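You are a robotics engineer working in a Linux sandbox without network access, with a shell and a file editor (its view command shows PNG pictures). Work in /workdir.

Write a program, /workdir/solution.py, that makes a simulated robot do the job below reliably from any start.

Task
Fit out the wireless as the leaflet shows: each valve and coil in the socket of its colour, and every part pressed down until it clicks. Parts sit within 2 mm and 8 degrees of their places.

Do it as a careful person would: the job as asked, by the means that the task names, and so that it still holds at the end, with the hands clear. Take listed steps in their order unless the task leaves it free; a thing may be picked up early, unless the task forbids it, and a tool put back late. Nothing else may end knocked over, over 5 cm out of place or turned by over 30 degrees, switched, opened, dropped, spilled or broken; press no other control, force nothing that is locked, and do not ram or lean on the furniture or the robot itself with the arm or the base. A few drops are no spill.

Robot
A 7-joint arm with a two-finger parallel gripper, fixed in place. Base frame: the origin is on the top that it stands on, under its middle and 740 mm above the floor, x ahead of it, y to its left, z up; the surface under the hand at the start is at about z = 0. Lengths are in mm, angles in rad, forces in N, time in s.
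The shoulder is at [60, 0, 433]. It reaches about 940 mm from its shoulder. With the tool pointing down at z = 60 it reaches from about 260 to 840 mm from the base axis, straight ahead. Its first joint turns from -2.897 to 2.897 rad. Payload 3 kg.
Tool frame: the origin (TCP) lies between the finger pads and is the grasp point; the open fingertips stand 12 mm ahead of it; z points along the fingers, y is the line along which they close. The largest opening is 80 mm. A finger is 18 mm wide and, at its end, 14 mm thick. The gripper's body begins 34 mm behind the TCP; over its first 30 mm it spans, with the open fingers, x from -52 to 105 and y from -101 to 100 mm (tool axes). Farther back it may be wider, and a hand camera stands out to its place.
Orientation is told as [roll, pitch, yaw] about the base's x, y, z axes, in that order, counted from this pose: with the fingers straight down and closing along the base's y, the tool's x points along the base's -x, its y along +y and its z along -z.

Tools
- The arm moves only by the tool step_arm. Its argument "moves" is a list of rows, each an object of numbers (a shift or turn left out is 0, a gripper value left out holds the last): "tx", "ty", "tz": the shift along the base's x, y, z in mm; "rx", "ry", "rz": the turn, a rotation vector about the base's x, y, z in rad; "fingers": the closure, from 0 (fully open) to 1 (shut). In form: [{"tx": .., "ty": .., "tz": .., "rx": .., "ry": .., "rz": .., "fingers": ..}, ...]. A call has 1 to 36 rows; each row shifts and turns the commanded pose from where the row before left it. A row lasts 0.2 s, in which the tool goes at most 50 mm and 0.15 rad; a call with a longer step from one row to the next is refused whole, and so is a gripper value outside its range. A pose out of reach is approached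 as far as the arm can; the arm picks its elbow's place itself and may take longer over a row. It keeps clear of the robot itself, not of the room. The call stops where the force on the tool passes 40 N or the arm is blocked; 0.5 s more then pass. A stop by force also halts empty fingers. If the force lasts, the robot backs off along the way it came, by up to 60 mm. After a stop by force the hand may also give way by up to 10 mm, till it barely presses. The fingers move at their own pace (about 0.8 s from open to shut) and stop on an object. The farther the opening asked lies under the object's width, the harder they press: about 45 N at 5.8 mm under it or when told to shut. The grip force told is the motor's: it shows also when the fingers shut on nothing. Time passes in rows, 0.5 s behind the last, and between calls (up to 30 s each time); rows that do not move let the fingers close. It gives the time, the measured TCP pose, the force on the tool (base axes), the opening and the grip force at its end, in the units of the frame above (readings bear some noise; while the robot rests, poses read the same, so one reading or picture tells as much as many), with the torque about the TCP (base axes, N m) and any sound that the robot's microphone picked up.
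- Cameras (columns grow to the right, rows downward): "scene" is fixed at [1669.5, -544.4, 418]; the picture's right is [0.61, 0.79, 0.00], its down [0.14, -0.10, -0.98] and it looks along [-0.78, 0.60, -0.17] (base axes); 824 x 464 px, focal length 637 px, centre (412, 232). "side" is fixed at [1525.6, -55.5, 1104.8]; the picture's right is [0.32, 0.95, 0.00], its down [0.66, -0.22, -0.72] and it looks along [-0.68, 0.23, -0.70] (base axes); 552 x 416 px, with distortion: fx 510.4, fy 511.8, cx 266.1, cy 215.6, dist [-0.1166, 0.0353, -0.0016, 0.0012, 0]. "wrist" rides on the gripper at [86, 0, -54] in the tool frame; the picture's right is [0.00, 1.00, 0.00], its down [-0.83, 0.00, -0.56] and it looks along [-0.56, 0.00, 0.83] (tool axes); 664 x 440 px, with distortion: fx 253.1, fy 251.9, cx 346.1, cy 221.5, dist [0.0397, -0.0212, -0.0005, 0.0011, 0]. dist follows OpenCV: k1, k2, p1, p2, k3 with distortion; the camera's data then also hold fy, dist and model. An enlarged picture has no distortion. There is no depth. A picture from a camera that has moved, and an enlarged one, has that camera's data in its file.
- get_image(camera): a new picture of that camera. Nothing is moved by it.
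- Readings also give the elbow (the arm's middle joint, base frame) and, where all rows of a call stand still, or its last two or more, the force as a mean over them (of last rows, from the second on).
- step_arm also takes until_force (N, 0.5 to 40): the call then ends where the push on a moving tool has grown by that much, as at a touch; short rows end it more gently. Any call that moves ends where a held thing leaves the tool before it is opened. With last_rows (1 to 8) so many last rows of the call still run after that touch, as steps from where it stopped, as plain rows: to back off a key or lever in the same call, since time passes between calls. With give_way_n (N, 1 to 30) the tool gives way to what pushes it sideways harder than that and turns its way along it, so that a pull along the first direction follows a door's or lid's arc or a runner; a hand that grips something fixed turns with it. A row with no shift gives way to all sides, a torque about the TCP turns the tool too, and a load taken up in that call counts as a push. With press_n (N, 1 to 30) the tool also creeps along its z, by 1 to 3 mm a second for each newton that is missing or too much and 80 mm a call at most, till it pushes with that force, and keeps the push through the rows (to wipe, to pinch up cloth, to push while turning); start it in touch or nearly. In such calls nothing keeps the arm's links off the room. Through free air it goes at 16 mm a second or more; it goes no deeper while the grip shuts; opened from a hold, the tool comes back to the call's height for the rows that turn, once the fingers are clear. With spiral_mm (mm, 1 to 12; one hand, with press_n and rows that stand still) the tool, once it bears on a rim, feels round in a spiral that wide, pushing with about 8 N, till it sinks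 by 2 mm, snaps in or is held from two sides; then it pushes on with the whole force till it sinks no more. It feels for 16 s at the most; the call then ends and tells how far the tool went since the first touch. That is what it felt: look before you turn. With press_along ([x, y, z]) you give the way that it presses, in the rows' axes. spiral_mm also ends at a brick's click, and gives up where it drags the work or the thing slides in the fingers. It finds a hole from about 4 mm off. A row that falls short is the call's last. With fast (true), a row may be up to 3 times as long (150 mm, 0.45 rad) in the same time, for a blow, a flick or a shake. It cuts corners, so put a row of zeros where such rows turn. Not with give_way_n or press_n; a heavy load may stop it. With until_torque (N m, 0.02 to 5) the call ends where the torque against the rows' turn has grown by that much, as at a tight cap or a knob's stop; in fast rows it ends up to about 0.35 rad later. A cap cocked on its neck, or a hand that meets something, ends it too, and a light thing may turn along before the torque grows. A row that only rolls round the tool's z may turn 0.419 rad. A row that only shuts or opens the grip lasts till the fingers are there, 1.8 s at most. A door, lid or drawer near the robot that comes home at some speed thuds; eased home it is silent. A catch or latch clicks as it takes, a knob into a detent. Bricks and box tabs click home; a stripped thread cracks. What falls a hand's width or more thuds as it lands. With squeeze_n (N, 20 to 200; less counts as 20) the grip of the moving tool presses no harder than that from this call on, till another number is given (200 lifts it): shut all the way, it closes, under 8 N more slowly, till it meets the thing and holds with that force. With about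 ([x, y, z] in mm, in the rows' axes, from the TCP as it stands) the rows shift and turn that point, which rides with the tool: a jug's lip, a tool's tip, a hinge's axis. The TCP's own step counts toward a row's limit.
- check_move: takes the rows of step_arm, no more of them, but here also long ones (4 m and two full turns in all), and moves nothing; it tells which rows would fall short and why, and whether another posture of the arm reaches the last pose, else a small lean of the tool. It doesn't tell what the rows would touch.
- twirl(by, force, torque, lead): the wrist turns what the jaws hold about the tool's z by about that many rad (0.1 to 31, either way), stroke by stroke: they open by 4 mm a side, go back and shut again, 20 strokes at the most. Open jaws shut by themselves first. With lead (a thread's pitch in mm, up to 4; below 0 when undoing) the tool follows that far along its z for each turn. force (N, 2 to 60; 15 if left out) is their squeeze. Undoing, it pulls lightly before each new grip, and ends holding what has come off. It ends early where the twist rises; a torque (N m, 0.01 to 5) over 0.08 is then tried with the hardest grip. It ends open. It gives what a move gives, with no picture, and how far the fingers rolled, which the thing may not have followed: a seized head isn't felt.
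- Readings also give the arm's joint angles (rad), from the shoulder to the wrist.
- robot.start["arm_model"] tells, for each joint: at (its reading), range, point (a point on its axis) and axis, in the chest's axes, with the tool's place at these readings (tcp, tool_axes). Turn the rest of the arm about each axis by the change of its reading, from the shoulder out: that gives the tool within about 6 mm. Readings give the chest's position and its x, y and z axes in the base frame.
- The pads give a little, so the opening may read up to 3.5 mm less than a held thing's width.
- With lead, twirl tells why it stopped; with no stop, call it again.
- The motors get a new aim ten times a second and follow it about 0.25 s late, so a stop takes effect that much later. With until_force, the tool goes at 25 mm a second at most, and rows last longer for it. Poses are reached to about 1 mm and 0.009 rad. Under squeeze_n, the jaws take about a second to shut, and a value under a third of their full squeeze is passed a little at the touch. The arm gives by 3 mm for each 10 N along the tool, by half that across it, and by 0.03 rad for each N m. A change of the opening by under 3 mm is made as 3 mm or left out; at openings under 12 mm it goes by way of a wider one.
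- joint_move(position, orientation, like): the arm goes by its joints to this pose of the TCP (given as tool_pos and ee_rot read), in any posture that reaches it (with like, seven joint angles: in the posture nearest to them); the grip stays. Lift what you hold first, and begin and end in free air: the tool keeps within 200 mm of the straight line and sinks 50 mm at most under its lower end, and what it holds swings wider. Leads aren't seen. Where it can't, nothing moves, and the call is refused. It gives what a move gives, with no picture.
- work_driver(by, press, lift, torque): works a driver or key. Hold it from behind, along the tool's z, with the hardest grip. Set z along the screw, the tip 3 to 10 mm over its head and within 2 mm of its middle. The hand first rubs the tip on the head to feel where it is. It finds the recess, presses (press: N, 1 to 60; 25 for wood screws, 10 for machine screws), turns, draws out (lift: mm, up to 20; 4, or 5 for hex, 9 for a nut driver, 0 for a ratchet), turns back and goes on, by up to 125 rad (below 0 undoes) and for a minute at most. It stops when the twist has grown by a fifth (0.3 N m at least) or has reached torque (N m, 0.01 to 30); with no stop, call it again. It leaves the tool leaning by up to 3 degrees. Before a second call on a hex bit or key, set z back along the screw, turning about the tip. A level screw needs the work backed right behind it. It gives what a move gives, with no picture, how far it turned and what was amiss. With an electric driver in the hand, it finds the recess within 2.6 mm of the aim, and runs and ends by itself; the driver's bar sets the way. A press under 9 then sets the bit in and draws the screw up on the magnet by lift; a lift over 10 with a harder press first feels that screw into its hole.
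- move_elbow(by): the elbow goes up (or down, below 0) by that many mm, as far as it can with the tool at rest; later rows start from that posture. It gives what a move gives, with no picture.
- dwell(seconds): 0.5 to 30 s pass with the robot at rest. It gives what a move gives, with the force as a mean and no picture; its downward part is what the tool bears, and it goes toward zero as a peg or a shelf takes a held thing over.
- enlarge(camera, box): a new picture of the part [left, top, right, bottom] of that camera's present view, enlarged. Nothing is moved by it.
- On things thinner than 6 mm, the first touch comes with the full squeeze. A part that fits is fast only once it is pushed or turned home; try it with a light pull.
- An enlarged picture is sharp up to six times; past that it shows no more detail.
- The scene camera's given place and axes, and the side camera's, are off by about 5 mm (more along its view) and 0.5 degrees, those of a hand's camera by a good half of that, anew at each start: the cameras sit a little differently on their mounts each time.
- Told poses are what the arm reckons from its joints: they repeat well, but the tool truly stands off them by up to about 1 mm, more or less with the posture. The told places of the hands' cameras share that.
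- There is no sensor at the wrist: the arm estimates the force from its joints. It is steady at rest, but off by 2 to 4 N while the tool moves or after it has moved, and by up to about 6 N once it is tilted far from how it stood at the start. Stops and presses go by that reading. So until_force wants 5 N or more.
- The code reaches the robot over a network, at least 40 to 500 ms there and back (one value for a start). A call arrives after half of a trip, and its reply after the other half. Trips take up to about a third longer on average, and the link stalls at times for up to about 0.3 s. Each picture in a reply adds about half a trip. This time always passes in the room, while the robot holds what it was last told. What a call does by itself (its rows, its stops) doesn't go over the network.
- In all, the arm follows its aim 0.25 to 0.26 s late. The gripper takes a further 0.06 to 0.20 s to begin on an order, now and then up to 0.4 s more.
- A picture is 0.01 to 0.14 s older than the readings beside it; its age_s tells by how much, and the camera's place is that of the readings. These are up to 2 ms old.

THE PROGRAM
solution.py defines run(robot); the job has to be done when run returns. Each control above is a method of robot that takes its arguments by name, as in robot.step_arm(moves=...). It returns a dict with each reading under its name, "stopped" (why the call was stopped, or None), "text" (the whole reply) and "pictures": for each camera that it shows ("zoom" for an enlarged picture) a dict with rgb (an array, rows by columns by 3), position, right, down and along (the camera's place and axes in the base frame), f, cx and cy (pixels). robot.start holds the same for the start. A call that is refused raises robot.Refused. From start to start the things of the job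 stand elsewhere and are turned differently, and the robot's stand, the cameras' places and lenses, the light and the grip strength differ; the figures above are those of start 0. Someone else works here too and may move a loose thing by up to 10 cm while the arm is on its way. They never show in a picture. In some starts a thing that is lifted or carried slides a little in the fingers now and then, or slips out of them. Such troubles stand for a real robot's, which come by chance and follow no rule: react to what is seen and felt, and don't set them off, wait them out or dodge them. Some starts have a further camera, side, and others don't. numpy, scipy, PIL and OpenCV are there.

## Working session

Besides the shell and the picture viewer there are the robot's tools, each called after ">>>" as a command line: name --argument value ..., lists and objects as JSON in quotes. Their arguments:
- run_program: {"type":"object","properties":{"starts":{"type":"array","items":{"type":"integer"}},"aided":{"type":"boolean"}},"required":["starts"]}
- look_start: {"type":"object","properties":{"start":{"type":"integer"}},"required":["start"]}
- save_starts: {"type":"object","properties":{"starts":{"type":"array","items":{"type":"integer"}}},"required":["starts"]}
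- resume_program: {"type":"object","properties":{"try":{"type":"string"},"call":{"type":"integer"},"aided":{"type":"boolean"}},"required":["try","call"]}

Start 0 reads:
time_s: 0.0
tool_pos: [547.3, 18.3, 329.7]
ee_rot: [0.0, 0.001, 0.002]
wrist_force: [0.0, 0.0, 0.0]
torque: [0.0, 0.0, 0.0]
gripper_width: 79.9
grip_force: 0.0
joint angles: [0.126, -0.037, -0.089, 2.398, -0.003, 0.78, 0.038]
elbow: [131.1, 2.2, 751.9]
chest position: [-0.1, -0.1, 433.0]
chest axes: [[1.0, 0.0004, 0.0], [-0.0004, 1.0, 0.0], [0.0, 0.0, 1.0]]
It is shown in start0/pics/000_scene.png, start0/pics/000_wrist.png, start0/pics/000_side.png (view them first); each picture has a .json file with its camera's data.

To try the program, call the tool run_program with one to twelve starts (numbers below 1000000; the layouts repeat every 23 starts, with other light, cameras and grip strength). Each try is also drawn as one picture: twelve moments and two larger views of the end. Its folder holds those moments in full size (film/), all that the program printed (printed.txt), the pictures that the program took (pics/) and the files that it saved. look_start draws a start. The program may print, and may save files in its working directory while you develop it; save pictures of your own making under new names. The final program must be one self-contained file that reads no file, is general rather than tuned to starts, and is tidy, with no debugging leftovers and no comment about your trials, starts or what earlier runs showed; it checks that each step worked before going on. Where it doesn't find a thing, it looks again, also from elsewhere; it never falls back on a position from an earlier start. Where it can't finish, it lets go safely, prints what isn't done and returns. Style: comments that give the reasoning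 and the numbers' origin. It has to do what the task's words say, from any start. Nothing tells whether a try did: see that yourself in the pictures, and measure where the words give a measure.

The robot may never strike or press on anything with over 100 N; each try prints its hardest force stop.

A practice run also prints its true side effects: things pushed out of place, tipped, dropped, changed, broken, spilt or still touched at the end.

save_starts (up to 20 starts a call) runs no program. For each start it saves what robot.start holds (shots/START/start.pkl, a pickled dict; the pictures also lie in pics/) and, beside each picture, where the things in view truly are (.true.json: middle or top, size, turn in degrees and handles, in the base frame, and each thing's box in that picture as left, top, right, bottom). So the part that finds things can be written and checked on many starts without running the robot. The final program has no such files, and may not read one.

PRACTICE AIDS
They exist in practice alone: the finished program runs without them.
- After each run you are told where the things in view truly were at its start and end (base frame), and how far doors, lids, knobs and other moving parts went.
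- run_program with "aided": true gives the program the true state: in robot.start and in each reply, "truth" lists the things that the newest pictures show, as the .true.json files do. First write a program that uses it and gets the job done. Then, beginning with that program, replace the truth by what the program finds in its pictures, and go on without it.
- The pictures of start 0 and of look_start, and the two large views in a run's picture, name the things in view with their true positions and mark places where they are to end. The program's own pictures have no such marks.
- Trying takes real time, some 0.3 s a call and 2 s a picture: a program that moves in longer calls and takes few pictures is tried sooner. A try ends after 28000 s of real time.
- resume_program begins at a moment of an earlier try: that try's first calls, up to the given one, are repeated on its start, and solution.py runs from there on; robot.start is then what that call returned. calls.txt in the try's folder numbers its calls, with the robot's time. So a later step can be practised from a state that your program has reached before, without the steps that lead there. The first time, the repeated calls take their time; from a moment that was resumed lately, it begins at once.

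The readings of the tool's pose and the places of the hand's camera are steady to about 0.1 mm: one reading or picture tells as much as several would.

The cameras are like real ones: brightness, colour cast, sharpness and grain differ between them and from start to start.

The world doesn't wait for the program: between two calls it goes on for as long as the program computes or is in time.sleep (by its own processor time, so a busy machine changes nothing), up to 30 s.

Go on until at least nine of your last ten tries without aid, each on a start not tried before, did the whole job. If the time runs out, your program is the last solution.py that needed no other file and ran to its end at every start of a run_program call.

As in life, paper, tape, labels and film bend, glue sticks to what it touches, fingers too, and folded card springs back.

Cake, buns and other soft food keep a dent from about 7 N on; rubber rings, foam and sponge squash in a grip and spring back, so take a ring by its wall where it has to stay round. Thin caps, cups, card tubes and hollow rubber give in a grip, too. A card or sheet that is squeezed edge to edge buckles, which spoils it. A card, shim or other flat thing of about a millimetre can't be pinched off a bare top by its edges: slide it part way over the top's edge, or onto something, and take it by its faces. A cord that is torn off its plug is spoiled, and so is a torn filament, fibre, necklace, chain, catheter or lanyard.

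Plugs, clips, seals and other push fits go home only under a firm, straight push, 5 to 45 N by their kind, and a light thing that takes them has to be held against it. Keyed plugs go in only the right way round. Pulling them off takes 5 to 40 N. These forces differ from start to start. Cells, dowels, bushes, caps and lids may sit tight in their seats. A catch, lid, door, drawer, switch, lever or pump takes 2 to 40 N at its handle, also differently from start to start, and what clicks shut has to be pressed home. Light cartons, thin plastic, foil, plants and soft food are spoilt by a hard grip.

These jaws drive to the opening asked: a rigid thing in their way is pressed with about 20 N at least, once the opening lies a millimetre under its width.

```bash
cd /workdir; ls -laR . | head -50; cat start0/pics/*.json; nproc; python3 -c "import cv2, scipy, numpy; print(cv2.__version__, scipy.__version__, numpy.__version__)"
```

```text
.:
total 16
drwxr-xr-x  4 agent agent 4096 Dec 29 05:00 .
drwxr-xr-x 22 root  root  4096 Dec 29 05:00 ..
drwxr-xr-x  2 agent agent 4096 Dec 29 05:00 pics
drwxr-xr-x  3 agent agent 4096 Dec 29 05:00 start0

./pics:
total 8
drwxr-xr-x 2 agent agent 4096 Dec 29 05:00 .
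drwxr-xr-x 4 agent agent 4096 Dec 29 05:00 ..

./start0:
total 12
drwxr-xr-x 3 agent agent 4096 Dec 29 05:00 .
drwxr-xr-x 4 agent agent 4096 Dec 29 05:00 ..
drwxr-xr-x 2 agent agent 4096 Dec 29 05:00 pics

./start0/pics:
total 1316
drwxr-xr-x 2 agent agent   4096 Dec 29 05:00 .
drwxr-xr-x 3 agent agent   4096 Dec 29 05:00 ..
-rw-r--r-- 1 agent agent    195 Jan  1  1970 000_scene.json
-rw-r--r-- 1 agent agent 524952 Jan  1  1970 000_scene.png
-rw-r--r-- 1 agent agent    275 Jan  1  1970 000_side.json
-rw-r--r-- 1 agent agent 390793 Jan  1  1970 000_side.png
-rw-r--r-- 1 agent agent    270 Jan  1  1970 000_wrist.json
-rw-r--r-- 1 agent agent 403871 Jan  1  1970 000_wrist.png
{"position": [1669.5, -544.4, 418.0], "right": [0.6074, 0.7944, 0.0], "down": [0.1369, -0.1047, -0.985], "along": [-0.7825, 0.5983, -0.1723], "f": 637.4, "cx": 412.0, "cy": 232.0, "age_s": 0.027}{"position": [1525.6, -55.5, 1104.8], "right": [0.3218, 0.9468, 0.0], "down": [0.6616, -0.2248, -0.7154], "along": [-0.6773, 0.2302, -0.6988], "f": 510.4, "cx": 266.1, "cy": 215.6, "fy": 511.8, "dist": [-0.1166, 0.0353, -0.0016, 0.0012, 0], "model": "radial", "age_s": 0.022}{"position": [461.6, 18.0, 383.9], "right": [-0.0009, 1.0, 0.0007], "down": [0.8274, 0.0003, 0.5616], "along": [0.5616, 0.0011, -0.8274], "f": 253.1, "cx": 346.1, "cy": 221.5, "fy": 251.9, "dist": [0.0397, -0.0212, -0.0005, 0.0011, 0], "model": "radial", "age_s": 0.029}2
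4.12.0 1.16.1 2.3.5
```

View /workdir/start0/pics/000_scene.png

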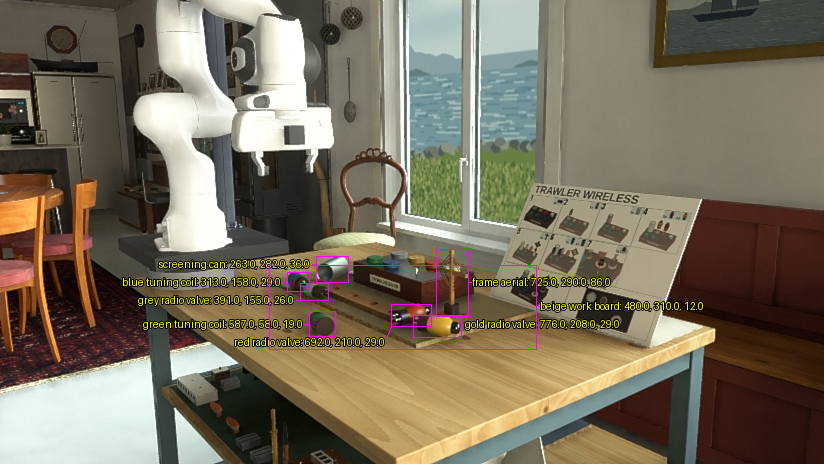

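View /workdir/start0/pics/000_wrist.png

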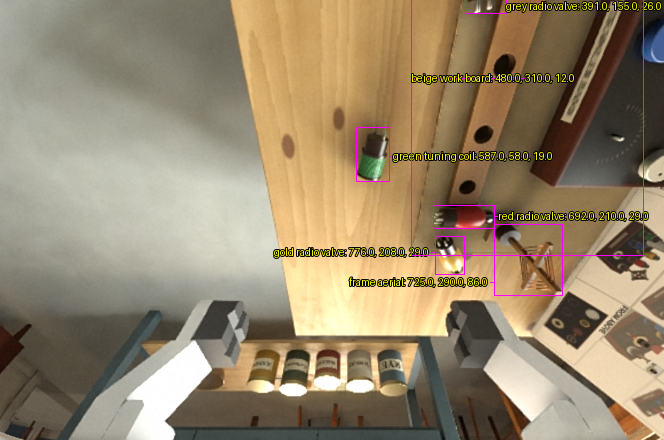

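View /workdir/start0/pics/000_side.png

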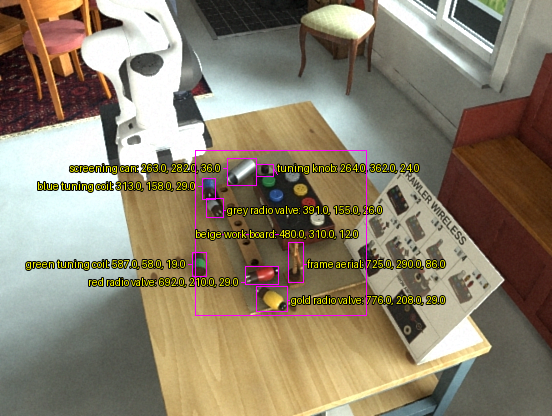

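>>> save_starts --starts '[0,1,2,3,4,5,6,7,8,9,10,11,12,13,14,15,16,17,18,19]'

```text
shots/0: start.pkl, pics/000_scene.true.json, pics/000_wrist.true.json, pics/000_side.true.json
shots/1: start.pkl, pics/000_scene.true.json, pics/000_wrist.true.json, pics/000_side.true.json
shots/2: start.pkl, pics/000_scene.true.json, pics/000_wrist.true.json, pics/000_side.true.json
shots/3: start.pkl, pics/000_scene.true.json, pics/000_wrist.true.json, pics/000_side.true.json
shots/4: start.pkl, pics/000_scene.true.json, pics/000_wrist.true.json, pics/000_side.true.json
shots/5: start.pkl, pics/000_scene.true.json, pics/000_wrist.true.json, pics/000_side.true.json
shots/6: start.pkl, pics/000_scene.true.json, pics/000_wrist.true.json, pics/000_side.true.json
shots/7: start.pkl, pics/000_scene.true.json, pics/000_wrist.true.json, pics/000_side.true.json
shots/8: start.pkl, pics/000_scene.true.json, pics/000_wrist.true.json, pics/000_side.true.json
shots/9: start.pkl, pics/000_scene.true.json, pics/000_wrist.true.json, pics/000_side.true.json
shots/10: start.pkl, pics/000_scene.true.json, pics/000_wrist.true.json, pics/000_side.true.json
shots/11: start.pkl, pics/000_scene.true.json, pics/000_wrist.true.json, pics/000_side.true.json
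shots/12: start.pkl, pics/000_scene.true.json, pics/000_wrist.true.json, pics/000_side.true.json
shots/13: start.pkl, pics/000_scene.true.json, pics/000_wrist.true.json, pics/000_side.true.json
shots/14: start.pkl, pics/000_scene.true.json, pics/000_wrist.true.json, pics/000_side.true.json
shots/15: start.pkl, pics/000_scene.true.json, pics/000_wrist.true.json, pics/000_side.true.json
shots/16: start.pkl, pics/000_scene.true.json, pics/000_wrist.true.json, pics/000_side.true.json
shots/17: start.pkl, pics/000_scene.true.json, pics/000_wrist.true.json, pics/000_side.true.json
shots/18: start.pkl, pics/000_scene.true.json, pics/000_wrist.true.json, pics/000_side.true.json
shots/19: start.pkl, pics/000_scene.true.json, pics/000_wrist.true.json, pics/000_side.true.json
```

>>> save_starts --starts '[20,21,22]'

```text
shots/20: start.pkl, pics/000_scene.true.json, pics/000_wrist.true.json, pics/000_side.true.json
shots/21: start.pkl, pics/000_scene.true.json, pics/000_wrist.true.json, pics/000_side.true.json
shots/22: start.pkl, pics/000_scene.true.json, pics/000_wrist.true.json, pics/000_side.true.json
```

```bash
cd /workdir; ls shots/0 shots/0/pics; for f in shots/0/pics/*.true.json; do echo $f; cat $f; echo; done; python3 -c "
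import pickle
d=pickle.load(open('shots/0/start.pkl','rb'))
for k,v in d.items():
    if k!='pictures': print(k,':',v)
for k,v in d['pictures'].items(): print(k,{a:(b.shape if a=='rgb' else b) for a,b in v.items()})
"
```

```text
shots/0:
pics
start.pkl

shots/0/pics:
000_scene.json
000_scene.png
000_scene.true.json
000_side.json
000_side.png
000_side.true.json
000_wrist.json
000_wrist.png
000_wrist.true.json
shots/0/pics/000_scene.true.json
{"time_s": 0.0, "things": [{"name": "grey radio valve", "centre": [391.0, 155.0, 26.0], "size": [32.0, 32.0, 79.0], "yaw": 103.0, "tilt": 90, "foot_top_z": [7.0, 45.0], "box": [300, 283, 328, 300]}, {"name": "gold radio valve", "centre": [776.0, 208.0, 29.0], "size": [38.0, 38.0, 93.0], "yaw": 114.0, "tilt": 91, "foot_top_z": [6.0, 52.0], "box": [413, 315, 461, 337]}, {"name": "red radio valve", "centre": [692.0, 210.0, 29.0], "size": [38.0, 38.0, 93.0], "yaw": -178.0, "tilt": 90, "foot_top_z": [8.0, 50.0], "box": [391, 304, 431, 326]}, {"name": "green tuning coil", "centre": [587.0, 58.0, 19.0], "size": [38.0, 38.0, 69.0], "yaw": 79.0, "tilt": 90, "foot_top_z": [-8.0, 46.0], "box": [309, 311, 335, 336]}, {"name": "blue tuning coil", "centre": [313.0, 158.0, 29.0], "size": [38.0, 38.0, 81.0], "yaw": 79.0, "tilt": 90, "foot_top_z": [9.0, 49.0], "box": [287, 272, 309, 291]}, {"name": "frame aerial", "centre": [725.0, 290.0, 86.0], "size": [90.0, 32.0, 146.0], "yaw": 0.0, "tilt": 0, "foot_top_z": [13.0, 159.0], "box": [436, 249, 468, 316]}, {"name": "screening can", "centre": [263.0, 282.0, 36.0], "size": [51.0, 51.0, 93.0], "yaw": 33.0, "tilt": 90, "foot_top_z": [4.0, 68.0], "box": [316, 256, 348, 282]}, {"name": "tuning knob", "centre": [264.0, 362.0, 24.0], "size": [54.0, 54.0, 27.0], "yaw": -116.0, "tilt": 0, "foot_top_z": [10.0, 37.0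]}, {"name": "beige work board", "centre": [480.0, 310.0, 12.0], "size": [620.0, 330.0, 24.0], "yaw": 0.0, "tilt": 0, "foot_top_z": [0.0, 24.0], "box": [269, 265, 536, 349]}]}
shots/0/pics/000_side.true.json
{"time_s": 0.0, "things": [{"name": "grey radio valve", "centre": [391.0, 155.0, 26.0], "size": [32.0, 32.0, 79.0], "yaw": 103.0, "tilt": 90, "foot_top_z": [7.0, 45.0], "box": [206, 198, 223, 217]}, {"name": "gold radio valve", "centre": [776.0, 208.0, 29.0], "size": [38.0, 38.0, 93.0], "yaw": 114.0, "tilt": 91, "foot_top_z": [6.0, 52.0], "box": [256, 286, 287, 311]}, {"name": "red radio valve", "centre": [692.0, 210.0, 29.0], "size": [38.0, 38.0, 93.0], "yaw": -178.0, "tilt": 90, "foot_top_z": [8.0, 50.0], "box": [245, 266, 278, 284]}, {"name": "green tuning coil", "centre": [587.0, 58.0, 19.0], "size": [38.0, 38.0, 69.0], "yaw": 79.0, "tilt": 90, "foot_top_z": [-8.0, 46.0], "box": [192, 252, 206, 276]}, {"name": "blue tuning coil", "centre": [313.0, 158.0, 29.0], "size": [38.0, 38.0, 81.0], "yaw": 79.0, "tilt": 90, "foot_top_z": [9.0, 49.0], "box": [202, 178, 215, 199]}, {"name": "frame aerial", "centre": [725.0, 290.0, 86.0], "size": [90.0, 32.0, 146.0], "yaw": 0.0, "tilt": 0, "foot_top_z": [13.0, 159.0], "box": [288, 242, 303, 282]}, {"name": "screening can", "centre": [263.0, 282.0, 36.0], "size": [51.0, 51.0, 93.0], "yaw": 33.0, "tilt": 90, "foot_top_z": [4.0, 68.0], "box": [227, 158, 256, 185]}, {"name": "tuning knob", "centre": [264.0, 362.0, 24.0], "size": [54.0, 54.0, 27.0], "yaw": -116.0, "tilt": 0, "foot_top_z": [10.0, 37.0], "box": [256, 164, 273, 176]}, {"name": "beige work board", "centre": [480.0, 310.0, 12.0], "size": [620.0, 330.0, 24.0], "yaw": 0.0, "tilt": 0, "foot_top_z": [0.0, 24.0], "box": [195, 150, 366, 315]}]}
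shots/0/pics/000_wrist.true.json
{"time_s": 0.0, "things": [{"name": "grey radio valve", "centre": [391.0, 155.0, 26.0], "size": [32.0, 32.0, 79.0], "yaw": 103.0, "tilt": 90, "foot_top_z": [7.0, 45.0], "box": [465, -92, 506, 13]}, {"name": "gold radio valve", "centre": [776.0, 208.0, 29.0], "size": [38.0, 38.0, 93.0], "yaw": 114.0, "tilt": 91, "foot_top_z": [6.0, 52.0], "box": [435, 236, 464, 274]}, {"name": "red radio valve", "centre": [692.0, 210.0, 29.0], "size": [38.0, 38.0, 93.0], "yaw": -178.0, "tilt": 90, "foot_top_z": [8.0, 50.0], "box": [433, 205, 494, 228]}, {"name": "green tuning coil", "centre": [587.0, 58.0, 19.0], "size": [38.0, 38.0, 69.0], "yaw": 79.0, "tilt": 90, "foot_top_z": [-8.0, 46.0], "box": [356, 127, 389, 181]}, {"name": "blue tuning coil", "centre": [313.0, 158.0, 29.0], "size": [38.0, 38.0, 81.0], "yaw": 79.0, "tilt": 90, "foot_top_z": [9.0, 49.0]}, {"name": "frame aerial", "centre": [725.0, 290.0, 86.0], "size": [90.0, 32.0, 146.0], "yaw": 0.0, "tilt": 0, "foot_top_z": [13.0, 159.0], "box": [494, 224, 562, 295]}, {"name": "screening can", "centre": [263.0, 282.0, 36.0], "size": [51.0, 51.0, 93.0], "yaw": 33.0, "tilt": 90, "foot_top_z": [4.0, 68.0]}, {"name": "tuning knob", "centre": [264.0, 362.0, 24.0], "size": [54.0, 54.0, 27.0], "yaw": -116.0, "tilt": 0, "foot_top_z": [10.0, 37.0]}, {"name": "beige work board", "centre": [480.0, 310.0, 12.0], "size": [620.0, 330.0, 24.0], "yaw": 0.0, "tilt": 0, "foot_top_z": [0.0, 24.0], "box": [411, -93, 643, 255]}]}
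stopped : None
text : time_s: 0.0
tool_pos: [547.3, 18.3, 329.7]
ee_rot: [0.0, 0.001, 0.002]
wrist_force: [0.0, 0.0, 0.0]
torque: [0.0, 0.0, 0.0]
gripper_width: 79.9
grip_force: 0.0
joint angles: [0.126, -0.037, -0.089, 2.398, -0.003, 0.78, 0.038]
elbow: [131.1, 2.2, 751.9]
chest position: [-0.1, -0.1, 433.0]
chest axes: [[1.0, 0.0004, 0.0], [-0.0004, 1.0, 0.0], [0.0, 0.0, 1.0]]
time_s : 0.0
tool_pos : [547.3, 18.3, 329.7]
ee_rot : [0.0, 0.001, 0.002]
wrist_force : [0.0, 0.0, 0.0]
torque : [0.0, 0.0, 0.0]
gripper_width : 79.9
grip_force : 0.0
joint angles : [0.126, -0.037, -0.089, 2.398, -0.003, 0.78, 0.038]
elbow : [131.1, 2.2, 751.9]
chest position : [-0.1, -0.1, 433.0]
chest axes : [[1.0, 0.0004, 0.0], [-0.0004, 1.0, 0.0], [0.0, 0.0, 1.0]]
arm_model : {'at': [0.12601, -0.03648, -0.08901, 2.39808, -0.00419, 0.77999, 0.0391], 'range': [[-2.86234, 2.86234], [-1.72788, 1.72788], [-2.86234, 2.86234], [0.10472, 3.03687], [-2.86234, 2.86234], [-0.57596, 3.12414], [-3.64774, 2.07694]], 'point': [[60.0, 0.0, 0.0], [60.0, 0.0, 0.0], [48.6, -1.4, 315.8], [131.0, 1.6, 318.8], [459.4, 14.5, 103.8], [459.4, 14.5, 103.8], [547.3, 18.1, -3.2]], 'axis': [[0.0, 0.0, 1.0], [-0.1257, 0.9921, 0.0], [-0.0361, -0.0046, 0.9993], [-0.0372, 0.9993, 0.0032], [0.7026, 0.0284, -0.711], [-0.0401, 0.9992, 0.0003], [-0.0001, 0.0003, -1.0]], 'slides': [False, False, False, False, False, False, False], 'tcp': [547.3, 18.1, -103.2], 'tool_axes': [[-1.0, -0.0011, 0.0001], [-0.0011, 1.0, 0.0003], [-0.0001, 0.0003, -1.0]]}
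scene {'position': array([1669.5, -544.4,  418. ]), 'right': array([0.6074, 0.7944, 0.    ]), 'down': array([ 0.1369, -0.1047, -0.985 ]), 'along': array([-0.7825,  0.5983, -0.1723]), 'f': 637.4, 'cx': 412.0, 'cy': 232.0, 'age_s': 0.027, 'rgb': (464, 824, 3)}
wrist {'position': array([461.6,  18. , 383.9]), 'right': array([-9.e-04,  1.e+00,  7.e-04]), 'down': array([8.274e-01, 3.000e-04, 5.616e-01]), 'along': array([ 0.5616,  0.0011, -0.8274]), 'f': 253.1, 'cx': 346.1, 'cy': 221.5, 'fy': 251.9, 'dist': array([ 0.0397, -0.0212, -0.0005,  0.0011,  0.    ]), 'model': 'radial', 'age_s': 0.029, 'rgb': (440, 664, 3)}
side {'position': array([1525.6,  -55.5, 1104.8]), 'right': array([0.3218, 0.9468, 0.    ]), 'down': array([ 0.6616, -0.2248, -0.7154]), 'along': array([-0.6773,  0.2302, -0.6988]), 'f': 510.4, 'cx': 266.1, 'cy': 215.6, 'fy': 511.8, 'dist': array([-0.1166,  0.0353, -0.0016,  0.0012,  0.    ]), 'model': 'radial', 'age_s': 0.022, 'rgb': (416, 552, 3)}
```

```bash
cd /workdir; cat > list.py <<'E'
import json,glob,pickle
for s in range(23):
    T={}
    for f in glob.glob(f'shots/{s}/pics/*.true.json'):
        for t in json.load(open(f))['things']: T[t['name']]=t
    d=pickle.load(open(f'shots/{s}/start.pkl','rb'))
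    print('start',s,d['tool_pos'],d['chest position'],list(d['pictures']), d['pictures']['wrist']['f'], d['pictures']['wrist']['rgb'].shape)
    for n,t in sorted(T.items()): print('   ',n,[int(x) for x in t['centre']],[int(x) for x in t['size']],t['yaw'],t['tilt'])
E
python3 list.py
```

```text
start 0 [547.3, 18.3, 329.7] [-0.1, -0.1, 433.0] ['scene', 'wrist', 'side'] 253.1 (440, 664, 3)
    beige work board [480, 310, 12] [620, 330, 24] 0.0 0
    blue tuning coil [313, 158, 29] [38, 38, 81] 79.0 90
    frame aerial [725, 290, 86] [90, 32, 146] 0.0 0
    gold radio valve [776, 208, 29] [38, 38, 93] 114.0 91
    green tuning coil [587, 58, 19] [38, 38, 69] 79.0 90
    grey radio valve [391, 155, 26] [32, 32, 79] 103.0 90
    red radio valve [692, 210, 29] [38, 38, 93] -178.0 90
    screening can [263, 282, 36] [51, 51, 93] 33.0 90
    tuning knob [264, 362, 24] [54, 54, 27] -116.0 0
start 1 [363.2, -218.5, 340.9] [0.0, -0.1, 433.1] ['scene', 'wrist', 'side'] 253.1 (440, 664, 3)
    beige work board [430, -140, 12] [620, 330, 24] 0.0 0
    blue tuning coil [549, -327, 23] [38, 38, 81] -115.0 96
    frame aerial [675, -160, 86] [90, 32, 146] 0.0 0
    gold radio valve [421, -174, 29] [38, 38, 93] 91.0 90
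    green tuning coil [329, -187, 29] [38, 38, 69] 74.0 90
    grey radio valve [388, -330, 16] [32, 32, 79] -99.0 90
    red radio valve [651, -226, 29] [38, 38, 93] -36.0 86
    screening can [260, -132, 36] [51, 51, 93] 6.0 90
    tuning knob [236, -57, 24] [54, 54, 27] 149.0 0
    wireless case [430, -75, 46] [280, 160, 72] 0.0 0
start 2 [484.2, -23.4, 380.9] [0.0, 0.0, 432.9] ['scene', 'wrist', 'side'] 253.1 (440, 664, 3)
    beige work board [480, -240, 12] [620, 330, 24] 0.0 0
    blue tuning coil [471, -393, 29] [38, 38, 81] 79.0 90
    frame aerial [786, -271, 20] [90, 32, 146] -145.0 87
    gold radio valve [282, -440, 19] [38, 38, 93] -157.0 85
    green tuning coil [628, -436, 19] [38, 38, 69] -175.0 90
    grey radio valve [381, -383, 26] [32, 32, 79] 90.0 90
    red radio valve [640, -345, 60] [38, 38, 93] 0.0 0
    screening can [211, -228, 35] [51, 51, 93] 116.0 90
    tuning knob [245, -145, 24] [54, 54, 27] 0.0 0
    wireless case [480, -175, 46] [280, 160, 72] 0.0 0
start 3 [259.4, 387.3, 287.7] [-0.0, -0.0, 433.1] ['scene', 'wrist', 'side'] 253.1 (440, 664, 3)
    beige work board [480, 310, 12] [620, 330, 24] 0.0 0
    blue tuning coil [386, 119, 21] [38, 38, 81] -90.0 79
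    frame aerial [790, 253, 18] [90, 32, 146] 98.0 101
    gold radio valve [508, 258, 29] [38, 38, 93] 79.0 90
    green tuning coil [259, 171, 29] [38, 38, 69] 164.0 90
    grey radio valve [533, 112, 17] [32, 32, 79] -39.0 94
    red radio valve [696, 231, 29] [38, 38, 93] 20.0 90
    screening can [216, 271, 36] [51, 51, 93] 102.0 90
    tuning knob [310, 255, 24] [54, 54, 27] 93.0 0
    wireless case [480, 375, 46] [280, 160, 72] 0.0 0
start 4 [176.7, 425.1, 346.2] [0.2, 0.1, 433.0] ['scene', 'wrist', 'side'] 253.1 (440, 664, 3)
    blue tuning coil [498, 126, 24] [38, 38, 81] -155.0 97
    frame aerial [725, 290, 86] [90, 32, 146] 0.0 0
    gold radio valve [269, 184, 29] [38, 38, 93] -3.0 90
    green tuning coil [490, 260, 29] [38, 38, 69] 82.0 90
    grey radio valve [547, 100, 16] [32, 32, 79] -137.0 90
    red radio valve [728, 201, 29] [38, 38, 93] -18.0 90
    screening can [251, 257, 36] [51, 51, 93] 111.0 90
    tuning knob [245, 405, 24] [54, 54, 27] 0.0 0
    wireless case [480, 375, 46] [280, 160, 72] 0.0 0
start 5 [135.5, 516.0, 325.7] [-0.2, -0.1, 432.9] ['scene', 'wrist', 'side'] 253.1 (440, 664, 3)
    blue tuning coil [347, 78, 19] [38, 38, 81] -100.0 90
    frame aerial [755, 290, 27] [90, 32, 146] 160.0 96
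    gold radio valve [637, 106, 19] [38, 38, 93] -174.0 90
    green tuning coil [569, 117, 21] [38, 38, 69] -64.0 76
    grey radio valve [284, 261, 26] [32, 32, 79] 91.0 90
    red radio valve [640, 205, 60] [38, 38, 93] 0.0 0
    screening can [263, 395, 36] [51, 51, 93] 152.0 90
    tuning knob [173, 269, 24] [54, 54, 27] -107.0 0
start 6 [46.7, 409.3, 312.6] [0.1, 0.0, 433.1] ['scene', 'wrist', 'side'] 253.1 (440, 664, 3)
    beige work board [240, 480, 12] [620, 330, 24] 90.0 0
    blue tuning coil [437, 487, 19] [38, 38, 81] -83.0 90
    frame aerial [260, 725, 86] [90, 32, 146] 90.0 0
    gold radio valve [455, 437, 19] [38, 38, 93] 58.0 90
    green tuning coil [432, 560, 20] [38, 38, 69] -56.0 92
    grey radio valve [346, 265, 26] [32, 32, 79] -84.0 90
    red radio valve [326, 711, 29] [38, 38, 93] 155.0 90
    screening can [265, 293, 36] [51, 51, 93] 127.0 90
    tuning knob [145, 281, 24] [54, 54, 27] 112.0 0
    wireless case [175, 480, 46] [280, 160, 72] 90.0 0
start 7 [466.0, 136.6, 350.9] [0.0, -0.0, 433.0] ['scene', 'wrist', 'side'] 253.1 (440, 664, 3)
    beige work board [474, 205, 12] [620, 330, 24] 45.0 0
    blue tuning coil [695, 87, 19] [38, 38, 81] 115.0 90
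    frame aerial [709, 392, 18] [90, 32, 146] 175.0 100
    gold radio valve [421, -60, 29] [38, 38, 93] -153.0 90
    green tuning coil [587, 107, 29] [38, 38, 69] 137.0 90
    grey radio valve [548, -65, 16] [32, 32, 79] 105.0 90
    red radio valve [601, 280, 29] [38, 38, 93] 127.0 90
    screening can [338, 54, 36] [51, 51, 93] 111.0 90
    tuning knob [269, 122, 24] [54, 54, 27] 171.0 0
    wireless case [428, 251, 46] [280, 160, 72] 45.0 0
start 8 [325.7, 405.6, 322.5] [0.0, -0.0, 432.9] ['scene', 'wrist', 'side'] 253.1 (440, 664, 3)
    beige work board [474, 205, 12] [620, 330, 24] 45.0 0
    blue tuning coil [568, 225, 29] [38, 38, 81] 127.0 90
    frame aerial [640, 347, 28] [90, 32, 146] -177.0 88
    gold radio valve [402, 53, 29] [38, 38, 93] 138.0 90
    green tuning coil [574, 33, 21] [38, 38, 69] -100.0 76
    grey radio valve [341, -70, 26] [32, 32, 79] 129.0 90
    red radio valve [603, 273, 52] [38, 38, 93] -34.0 39
    screening can [276, -25, 36] [51, 51, 93] 46.0 90
    tuning knob [260, 139, 24] [54, 54, 27] -101.0 0
    wireless case [428, 251, 46] [280, 160, 72] 45.0 0
    wireless leaflet [548, 654, 133] [420, 193, 265] 45.0 0
start 9 [437.1, 152.1, 281.7] [0.1, 0.0, 432.9] ['scene', 'wrist', 'side'] 253.1 (440, 664, 3)
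    beige work board [509, 170, 12] [620, 330, 24] 45.0 0
    blue tuning coil [766, 138, 19] [38, 38, 81] 17.0 90
    frame aerial [727, 381, 19] [90, 32, 146] -107.0 87
    gold radio valve [640, 91, 29] [38, 38, 93] 126.0 90
    green tuning coil [793, 186, 19] [38, 38, 69] 148.0 90
    grey radio valve [655, -123, 16] [32, 32, 79] -44.0 90
    red radio valve [731, 294, 29] [38, 38, 93] 109.0 90
    screening can [370, 0, 36] [51, 51, 93] 133.0 90
    tuning knob [276, 71, 24] [54, 54, 27] 45.0 0
    wireless case [463, 216, 46] [280, 160, 72] 45.0 0
start 10 [415.6, -236.1, 300.2] [-0.2, -0.1, 433.0] ['scene', 'wrist', 'side'] 253.1 (440, 664, 3)
    beige work board [480, -240, 12] [620, 330, 24] 0.0 0
    blue tuning coil [537, -445, 19] [38, 38, 81] -45.0 90
    frame aerial [437, -266, 63] [90, 32, 146] -2.0 48
    gold radio valve [202, -310, 29] [38, 38, 93] 67.0 90
    green tuning coil [346, -423, 19] [38, 38, 69] 0.0 90
    grey radio valve [226, -392, 26] [32, 32, 79] -179.0 90
    red radio valve [715, -358, 29] [38, 38, 93] -42.0 90
    screening can [194, -238, 35] [51, 51, 93] 80.0 90
    tuning knob [280, -236, 24] [54, 54, 27] 126.0 0
    wireless case [480, -175, 46] [280, 160, 72] 0.0 0
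start 11 [64.4, 511.4, 288.2] [-0.1, -0.1, 432.9] ['scene', 'wrist', 'side'] 253.1 (440, 664, 3)
    beige work board [190, 480, 12] [620, 330, 24] 90.0 0
    blue tuning coil [274, 745, 29] [38, 38, 81] 163.0 90
    frame aerial [210, 725, 86] [90, 32, 146] 90.0 0
    gold radio valve [383, 568, 22] [38, 38, 93] 30.0 99
    green tuning coil [247, 478, 29] [38, 38, 69] -146.0 90
    grey radio valve [386, 435, 17] [32, 32, 79] -56.0 95
    red radio valve [295, 640, 60] [38, 38, 93] 90.0 0
    screening can [211, 271, 36] [51, 51, 93] -139.0 90
    tuning knob [111, 278, 24] [54, 54, 27] 23.0 0
    wireless case [125, 480, 46] [280, 160, 72] 90.0 0
    wireless leaflet [-75, 850, 133] [420, 193, 265] 90.0 0
start 12 [523.2, -63.6, 332.2] [0.0, 0.1, 432.9] ['scene', 'wrist', 'side'] 253.1 (440, 664, 3)
    beige work board [438, 240, 12] [620, 330, 24] 45.0 0
    blue tuning coil [685, 301, 29] [38, 38, 81] -158.0 90
    frame aerial [653, 442, 22] [90, 32, 146] -129.0 95
    gold radio valve [525, 14, 19] [38, 38, 93] -2.0 90
    green tuning coil [618, 160, 23] [38, 38, 69] -91.0 98
    grey radio valve [538, 77, 19] [32, 32, 79] -87.0 84
    red radio valve [626, 279, 60] [38, 38, 93] 45.0 0
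    screening can [293, 28, 36] [51, 51, 93] 123.0 90
    tuning knob [247, 136, 24] [54, 54, 27] -41.0 0
start 13 [516.4, 215.4, 321.5] [-0.0, 0.1, 433.0] ['scene', 'wrist', 'side'] 253.1 (440, 664, 3)
    beige work board [438, 170, 12] [620, 330, 24] 45.0 0
    blue tuning coil [558, 25, 19] [38, 38, 81] -22.0 90
    frame aerial [671, 388, 16] [90, 32, 146] 35.0 90
    gold radio valve [731, 23, 19] [38, 38, 93] -65.0 90
    green tuning coil [573, 228, 37] [38, 38, 69] -135.0 54
    grey radio valve [465, -30, 26] [32, 32, 79] 154.0 90
    red radio valve [654, 249, 29] [38, 38, 93] -141.0 90
    screening can [285, -44, 36] [51, 51, 93] 88.0 90
    tuning knob [246, 82, 24] [54, 54, 27] 47.0 0
    wireless case [392, 216, 46] [280, 160, 72] 45.0 0
start 14 [404.3, -268.5, 365.6] [0.2, 0.0, 432.9] ['scene', 'wrist', 'side'] 253.1 (440, 664, 3)
    blue tuning coil [698, 84, 23] [38, 38, 81] 10.0 96
    frame aerial [724, 359, 25] [90, 32, 146] -78.0 81
    gold radio valve [762, 301, 29] [38, 38, 93] 177.0 90
    green tuning coil [688, -95, 19] [38, 38, 69] -50.0 90
    grey radio valve [432, -108, 26] [32, 32, 79] -22.0 90
    red radio valve [729, 255, 29] [38, 38, 93] -146.0 90
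    screening can [368, 32, 36] [51, 51, 93] 127.0 90
    tuning knob [297, -38, 24] [54, 54, 27] -161.0 0
start 15 [325.3, 391.3, 330.6] [0.1, 0.2, 432.9] ['scene', 'wrist', 'side'] 253.1 (440, 664, 3)
    beige work board [140, 480, 12] [620, 330, 24] 90.0 0
    blue tuning coil [415, 485, 19] [38, 38, 81] 47.0 90
    frame aerial [186, 783, 18] [90, 32, 146] -131.0 100
    gold radio valve [287, 623, 29] [38, 38, 93] 178.0 90
    green tuning coil [331, 509, 19] [38, 38, 69] -49.0 90
    grey radio valve [254, 261, 26] [32, 32, 79] -91.0 90
    red radio valve [246, 714, 29] [38, 38, 93] 102.0 90
    screening can [177, 274, 36] [51, 51, 93] -167.0 90
    tuning knob [45, 245, 24] [54, 54, 27] 90.0 0
    wireless case [75, 480, 46] [280, 160, 72] 90.0 0
start 16 [447.9, -49.6, 379.8] [-0.2, 0.0, 433.0] ['scene', 'wrist', 'side'] 253.1 (440, 664, 3)
    beige work board [516, 149, 12] [620, 330, 24] -135.0 0
    blue tuning coil [602, 399, 29] [38, 38, 81] 131.0 90
    frame aerial [296, -57, 20] [90, 32, 146] 30.0 97
    gold radio valve [447, 346, 22] [38, 38, 93] 131.0 100
    green tuning coil [351, 198, 29] [38, 38, 69] -50.0 90
    grey radio valve [403, 315, 17] [32, 32, 79] 142.0 95
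    red radio valve [287, 74, 29] [38, 38, 93] 29.0 90
    screening can [717, 308, 36] [51, 51, 93] -27.0 90
    tuning knob [749, 248, 24] [54, 54, 27] -135.0 0
    wireless case [562, 103, 46] [280, 160, 72] -135.0 0
    wireless leaflet [442, -300, 133] [420, 193, 265] -135.0 0
start 17 [412.4, -218.8, 306.3] [-0.1, -0.0, 433.1] ['scene', 'wrist', 'side'] 253.1 (440, 664, 3)
    blue tuning coil [606, 12, 21] [38, 38, 81] -63.0 79
    frame aerial [780, 162, 18] [90, 32, 146] 143.0 100
    gold radio valve [418, 9, 19] [38, 38, 93] -37.0 90
    green tuning coil [229, 54, 29] [38, 38, 69] 108.0 90
    grey radio valve [386, 66, 50] [32, 32, 79] -102.0 0
    red radio valve [691, 111, 29] [38, 38, 93] 170.0 90
    screening can [248, 165, 36] [51, 51, 93] 82.0 90
    tuning knob [245, 305, 24] [54, 54, 27] 0.0 0
start 18 [517.3, -71.7, 359.7] [-0.1, -0.0, 432.9] ['scene', 'wrist', 'side'] 253.1 (440, 664, 3)
    beige work board [438, 170, 12] [620, 330, 24] 45.0 0
    blue tuning coil [709, 237, 29] [38, 38, 81] -57.0 90
    frame aerial [654, 373, 22] [90, 32, 146] -128.0 95
    gold radio valve [551, 74, 29] [38, 38, 93] 138.0 90
    green tuning coil [358, -69, 29] [38, 38, 69] -148.0 90
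    grey radio valve [516, -102, 16] [32, 32, 79] -177.0 90
    red radio valve [633, 274, 29] [38, 38, 93] 64.0 90
    screening can [273, 32, 36] [51, 51, 93] -157.0 90
    tuning knob [267, -70, 24] [54, 54, 27] -140.0 0
    wireless case [392, 216, 46] [280, 160, 72] 45.0 0
start 19 [629.4, 234.4, 273.0] [0.1, 0.1, 432.8] ['scene', 'wrist', 'side'] 253.1 (440, 664, 3)
    beige work board [509, 170, 12] [620, 330, 24] 45.0 0
    blue tuning coil [767, 238, 29] [38, 38, 81] 0.0 90
    frame aerial [735, 353, 25] [90, 32, 146] -84.0 82
    gold radio valve [573, 7, 29] [38, 38, 93] 98.0 90
    green tuning coil [378, -78, 29] [38, 38, 69] -179.0 90
    grey radio valve [514, -47, 26] [32, 32, 79] -8.0 90
    red radio valve [671, 265, 29] [38, 38, 93] 90.0 90
    screening can [315, -7, 36] [51, 51, 93] 81.0 90
    tuning knob [334, 76, 24] [54, 54, 27] 33.0 0
    wireless case [463, 216, 46] [280, 160, 72] 45.0 0
    wireless leaflet [584, 619, 133] [420, 193, 265] 45.0 0
start 20 [417.3, 12.3, 351.6] [0.1, -0.0, 433.0] ['scene', 'wrist', 'side'] 253.1 (440, 664, 3)
    beige work board [480, -140, 12] [620, 330, 24] 0.0 0
    blue tuning coil [340, -377, 19] [38, 38, 81] -112.0 90
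    frame aerial [748, -145, 29] [90, 32, 146] -83.0 105
    gold radio valve [610, -295, 29] [38, 38, 93] 100.0 90
    green tuning coil [355, -186, 29] [38, 38, 69] 75.0 90
    grey radio valve [425, -329, 20] [32, 32, 79] -124.0 105
    red radio valve [757, -228, 29] [38, 38, 93] -177.0 90
    screening can [249, -178, 36] [51, 51, 93] -18.0 90
    tuning knob [245, -45, 24] [54, 54, 27] 0.0 0
    wireless case [480, -75, 46] [280, 160, 72] 0.0 0
start 21 [266.7, 405.1, 330.5] [-0.0, 0.0, 433.2] ['scene', 'wrist', 'side'] 253.1 (440, 664, 3)
    beige work board [240, 430, 12] [620, 330, 24] 90.0 0
    blue tuning coil [439, 419, 19] [38, 38, 81] 31.0 90
    frame aerial [259, 731, 23] [90, 32, 146] 36.0 83
    gold radio valve [434, 542, 21] [38, 38, 93] 72.0 98
    green tuning coil [446, 352, 19] [38, 38, 69] -119.0 90
    grey radio valve [438, 480, 16] [32, 32, 79] -154.0 90
    red radio valve [299, 633, 29] [38, 38, 93] 98.0 90
    screening can [280, 141, 36] [51, 51, 93] 60.0 90
    tuning knob [226, 237, 24] [54, 54, 27] -104.0 0
    wireless case [175, 430, 46] [280, 160, 72] 90.0 0
start 22 [340.2, 403.7, 356.5] [0.1, 0.3, 433.1] ['scene', 'wrist', 'side'] 253.1 (440, 664, 3)
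    beige work board [310, 420, 12] [620, 330, 24] -90.0 0
    blue tuning coil [255, 531, 29] [38, 38, 81] -29.0 90
    frame aerial [290, 175, 86] [90, 32, 146] -90.0 0
    gold radio valve [121, 395, 22] [38, 38, 93] -99.0 98
    green tuning coil [141, 618, 28] [38, 38, 69] -166.0 107
    grey radio valve [114, 318, 17] [32, 32, 79] 102.0 94
    red radio valve [273, 267, 29] [38, 38, 93] -8.0 90
    screening can [266, 685, 36] [51, 51, 93] -87.0 90
    tuning knob [347, 654, 24] [54, 54, 27] 75.0 0
    wireless case [375, 420, 46] [280, 160, 72] -90.0 0
```

```bash
cd /workdir; cat > solution.py <<'E'
import numpy as np
from PIL import Image
def run(robot):
    for n,(cam,box) in enumerate([('scene',[480,170,720,360]),('scene',[500,175,610,260]),('scene',[590,185,710,275]),('scene',[490,230,600,320]),('scene',[570,240,690,340]),('scene',[270,235,490,350]),('side',[180,145,380,320]),('side',[350,170,510,370])]):
        r=robot.enlarge(camera=cam,box=box)
        p=r['pictures']['zoom']
        print({k:(v.shape if k=='rgb' else v) for k,v in p.items()})
        print(r['text'])
E
python3 - <<'E'
from PIL import Image
import glob
for cam,(w,h) in (('side',(552,416)),('scene',(824,464))):
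  for k in range(2):
    M=Image.new('RGB',(w*4 if cam=='side' else w*3,h*3 if cam=='side' else h*4))
    for i,s in enumerate(range(k*12,min(23,k*12+12))):
        im=Image.open(f'/workdir/shots/{s}/pics/000_{cam}.png')
        n=4 if cam=='side' else 3
        M.paste(im,((i%n)*w,(i//n)*h))
    M.save(f'/workdir/pics/m_{cam}{k}.png')
E
```

```text
(no output)
```

>>> run_program --starts '[0]'

```text
start 0: the program ran to its end; ended at 2 s after 8 calls; force stops 0; side effects: none; picture: runs/003_start0/film.png
truly, at the start (base frame, mm): grey radio valve middle [391.0, 155.0, 26.0], turned 103.0 degrees; gold radio valve middle [776.0, 208.0, 29.0], turned 114.0 degrees; red radio valve middle [692.0, 210.0, 29.0], turned -178.0 degrees; green tuning coil middle [587.0, 58.0, 19.0], turned 79.0 degrees; blue tuning coil middle [313.0, 158.0, 29.0], turned 79.0 degrees; frame aerial middle [725.0, 290.0, 86.0], turned 0.0 degrees; screening can middle [263.0, 282.0, 36.0], turned 33.0 degrees; tuning knob middle [264.0, 362.0, 24.0], turned -116.0 degrees; beige work board middle [480.0, 310.0, 12.0], turned 0.0 degrees
truly, at the end (base frame, mm): grey radio valve middle [391.0, 155.0, 26.0], turned 103.0 degrees; gold radio valve middle [776.0, 208.0, 29.0], turned 114.0 degrees; red radio valve middle [692.0, 210.0, 29.0], turned -178.0 degrees; green tuning coil middle [587.0, 58.0, 19.0], turned 79.0 degrees; blue tuning coil middle [313.0, 158.0, 29.0], turned 79.0 degrees; frame aerial middle [725.0, 290.0, 86.0], turned 0.0 degrees; screening can middle [263.0, 282.0, 36.0], turned 33.0 degrees; tuning knob middle [264.0, 362.0, 24.0], turned -116.0 degrees; beige work board middle [480.0, 310.0, 12.0], turned 0.0 degrees
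{'position': array([1669.5, -544.4,  418. ]), 'right': array([0.6074, 0.7944, 0.    ]), 'down': array([ 0.1369, -0.1047, -0.985 ]), 'along': array([-0.7825,  0.5983, -0.1723]), 'f': 1556.6, 'cx': -47.1, 'cy': 151.4, 'age_s': 0.034, 'rgb': (464, 824, 3)}
2.44 times; it has an f, cx and cy of its own
{'position': array([1669.5, -544.4,  418. ]), 'right': array([0.6074, 0.7944, 0.    ]), 'down': array([ 0.1369, -0.1047, -0.985 ]), 'along': array([-0.7825,  0.5983, -0.1723]), 'f': 3479.5, 'cx': -368.6, 'cy': 311.2, 'age_s': 0.031, 'rgb': (464, 824, 3)}
5.46 times; it has an f, cx and cy of its own
{'position': array([1669.5, -544.4,  418. ]), 'right': array([0.6074, 0.7944, 0.    ]), 'down': array([ 0.1369, -0.1047, -0.985 ]), 'along': array([-0.7825,  0.5983, -0.1723]), 'f': 3286.2, 'cx': -815.0, 'cy': 242.3, 'age_s': 0.025, 'rgb': (464, 824, 3)}
5.16 times; it has an f, cx and cy of its own
{'position': array([1669.5, -544.4,  418. ]), 'right': array([0.6074, 0.7944, 0.    ]), 'down': array([ 0.1369, -0.1047, -0.985 ]), 'along': array([-0.7825,  0.5983, -0.1723]), 'f': 3286.2, 'cx': -273.7, 'cy': 10.3, 'age_s': 0.019, 'rgb': (464, 824, 3)}
5.16 times; it has an f, cx and cy of its own
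{'position': array([1669.5, -544.4,  418. ]), 'right': array([0.6074, 0.7944, 0.    ]), 'down': array([ 0.1369, -0.1047, -0.985 ]), 'along': array([-0.7825,  0.5983, -0.1723]), 'f': 2957.6, 'cx': -599.5, 'cy': -37.1, 'age_s': 0.022, 'rgb': (464, 824, 3)}
4.64 times; it has an f, cx and cy of its own
{'position': array([1669.5, -544.4,  418. ]), 'right': array([0.6074, 0.7944, 0.    ]), 'down': array([ 0.1369, -0.1047, -0.985 ]), 'along': array([-0.7825,  0.5983, -0.1723]), 'f': 2387.4, 'cx': 531.9, 'cy': 5.4, 'age_s': 0.036, 'rgb': (464, 824, 3)}
3.75 times; it has an f, cx and cy of its own
{'position': array([1525.6,  -55.5, 1104.8]), 'right': array([0.3218, 0.9468, 0.    ]), 'down': array([ 0.6616, -0.2248, -0.7154]), 'along': array([-0.6773,  0.2302, -0.6988]), 'f': 1209.1, 'cx': 242.6, 'cy': 167.7, 'age_s': 0.015, 'rgb': (417, 552, 3)}
2.37 times; it has an f, cx and cy of its own
{'position': array([1525.6,  -55.5, 1104.8]), 'right': array([0.3218, 0.9468, 0.    ]), 'down': array([ 0.6616, -0.2248, -0.7154]), 'along': array([-0.6773,  0.2302, -0.6988]), 'f': 1031.5, 'cx': -59.1, 'cy': 93.9, 'age_s': 0.036, 'rgb': (417, 552, 3)}
2.02 times; it has an f, cx and cy of its own
```

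```bash
cd /workdir; ls -R runs/003_start0; cat runs/003_start0/calls.txt; python3 - <<'E'
from PIL import Image
import glob
fs=sorted(glob.glob('/workdir/runs/003_start0/pics/*zoom*.png'))
M=Image.new('RGB',(824*2,464*2))
for i,f in enumerate(fs[1:5]): M.paste(Image.open(f),((i%2)*824,(i//2)*464))
M.save('/workdir/pics/a.png')
M=Image.new('RGB',(824*2,464*2))
for i,f in enumerate([fs[0]]+fs[5:]): M.paste(Image.open(f),((i%2)*824,(i//2)*464))
M.save('/workdir/pics/b.png')
E
```

```text
runs/003_start0:
calls.txt
film
film.png
pics
printed.txt
solution.py

runs/003_start0/film:
00_0s.png
01_0s.png
02_0s.png
03_0s.png
04_0s.png
05_0s.png
06_2s.png
07_2s.png
08_2s.png
09_2s.png
10_2s.png
11_2s.png

runs/003_start0/pics:
000_scene.json
000_scene.png
000_side.json
000_side.png
000_wrist.json
000_wrist.png
001_zoom.json
001_zoom.png
002_zoom.json
002_zoom.png
003_zoom.json
003_zoom.png
004_zoom.json
004_zoom.png
005_zoom.json
005_zoom.png
006_zoom.json
006_zoom.png
007_zoom.json
007_zoom.png
008_zoom.json
008_zoom.png
1 0.1 s enlarge
2 0.5 s enlarge
3 0.7 s enlarge
4 1.0 s enlarge
5 1.3 s enlarge
6 1.5 s enlarge
7 1.8 s enlarge
8 2.1 s enlarge
```

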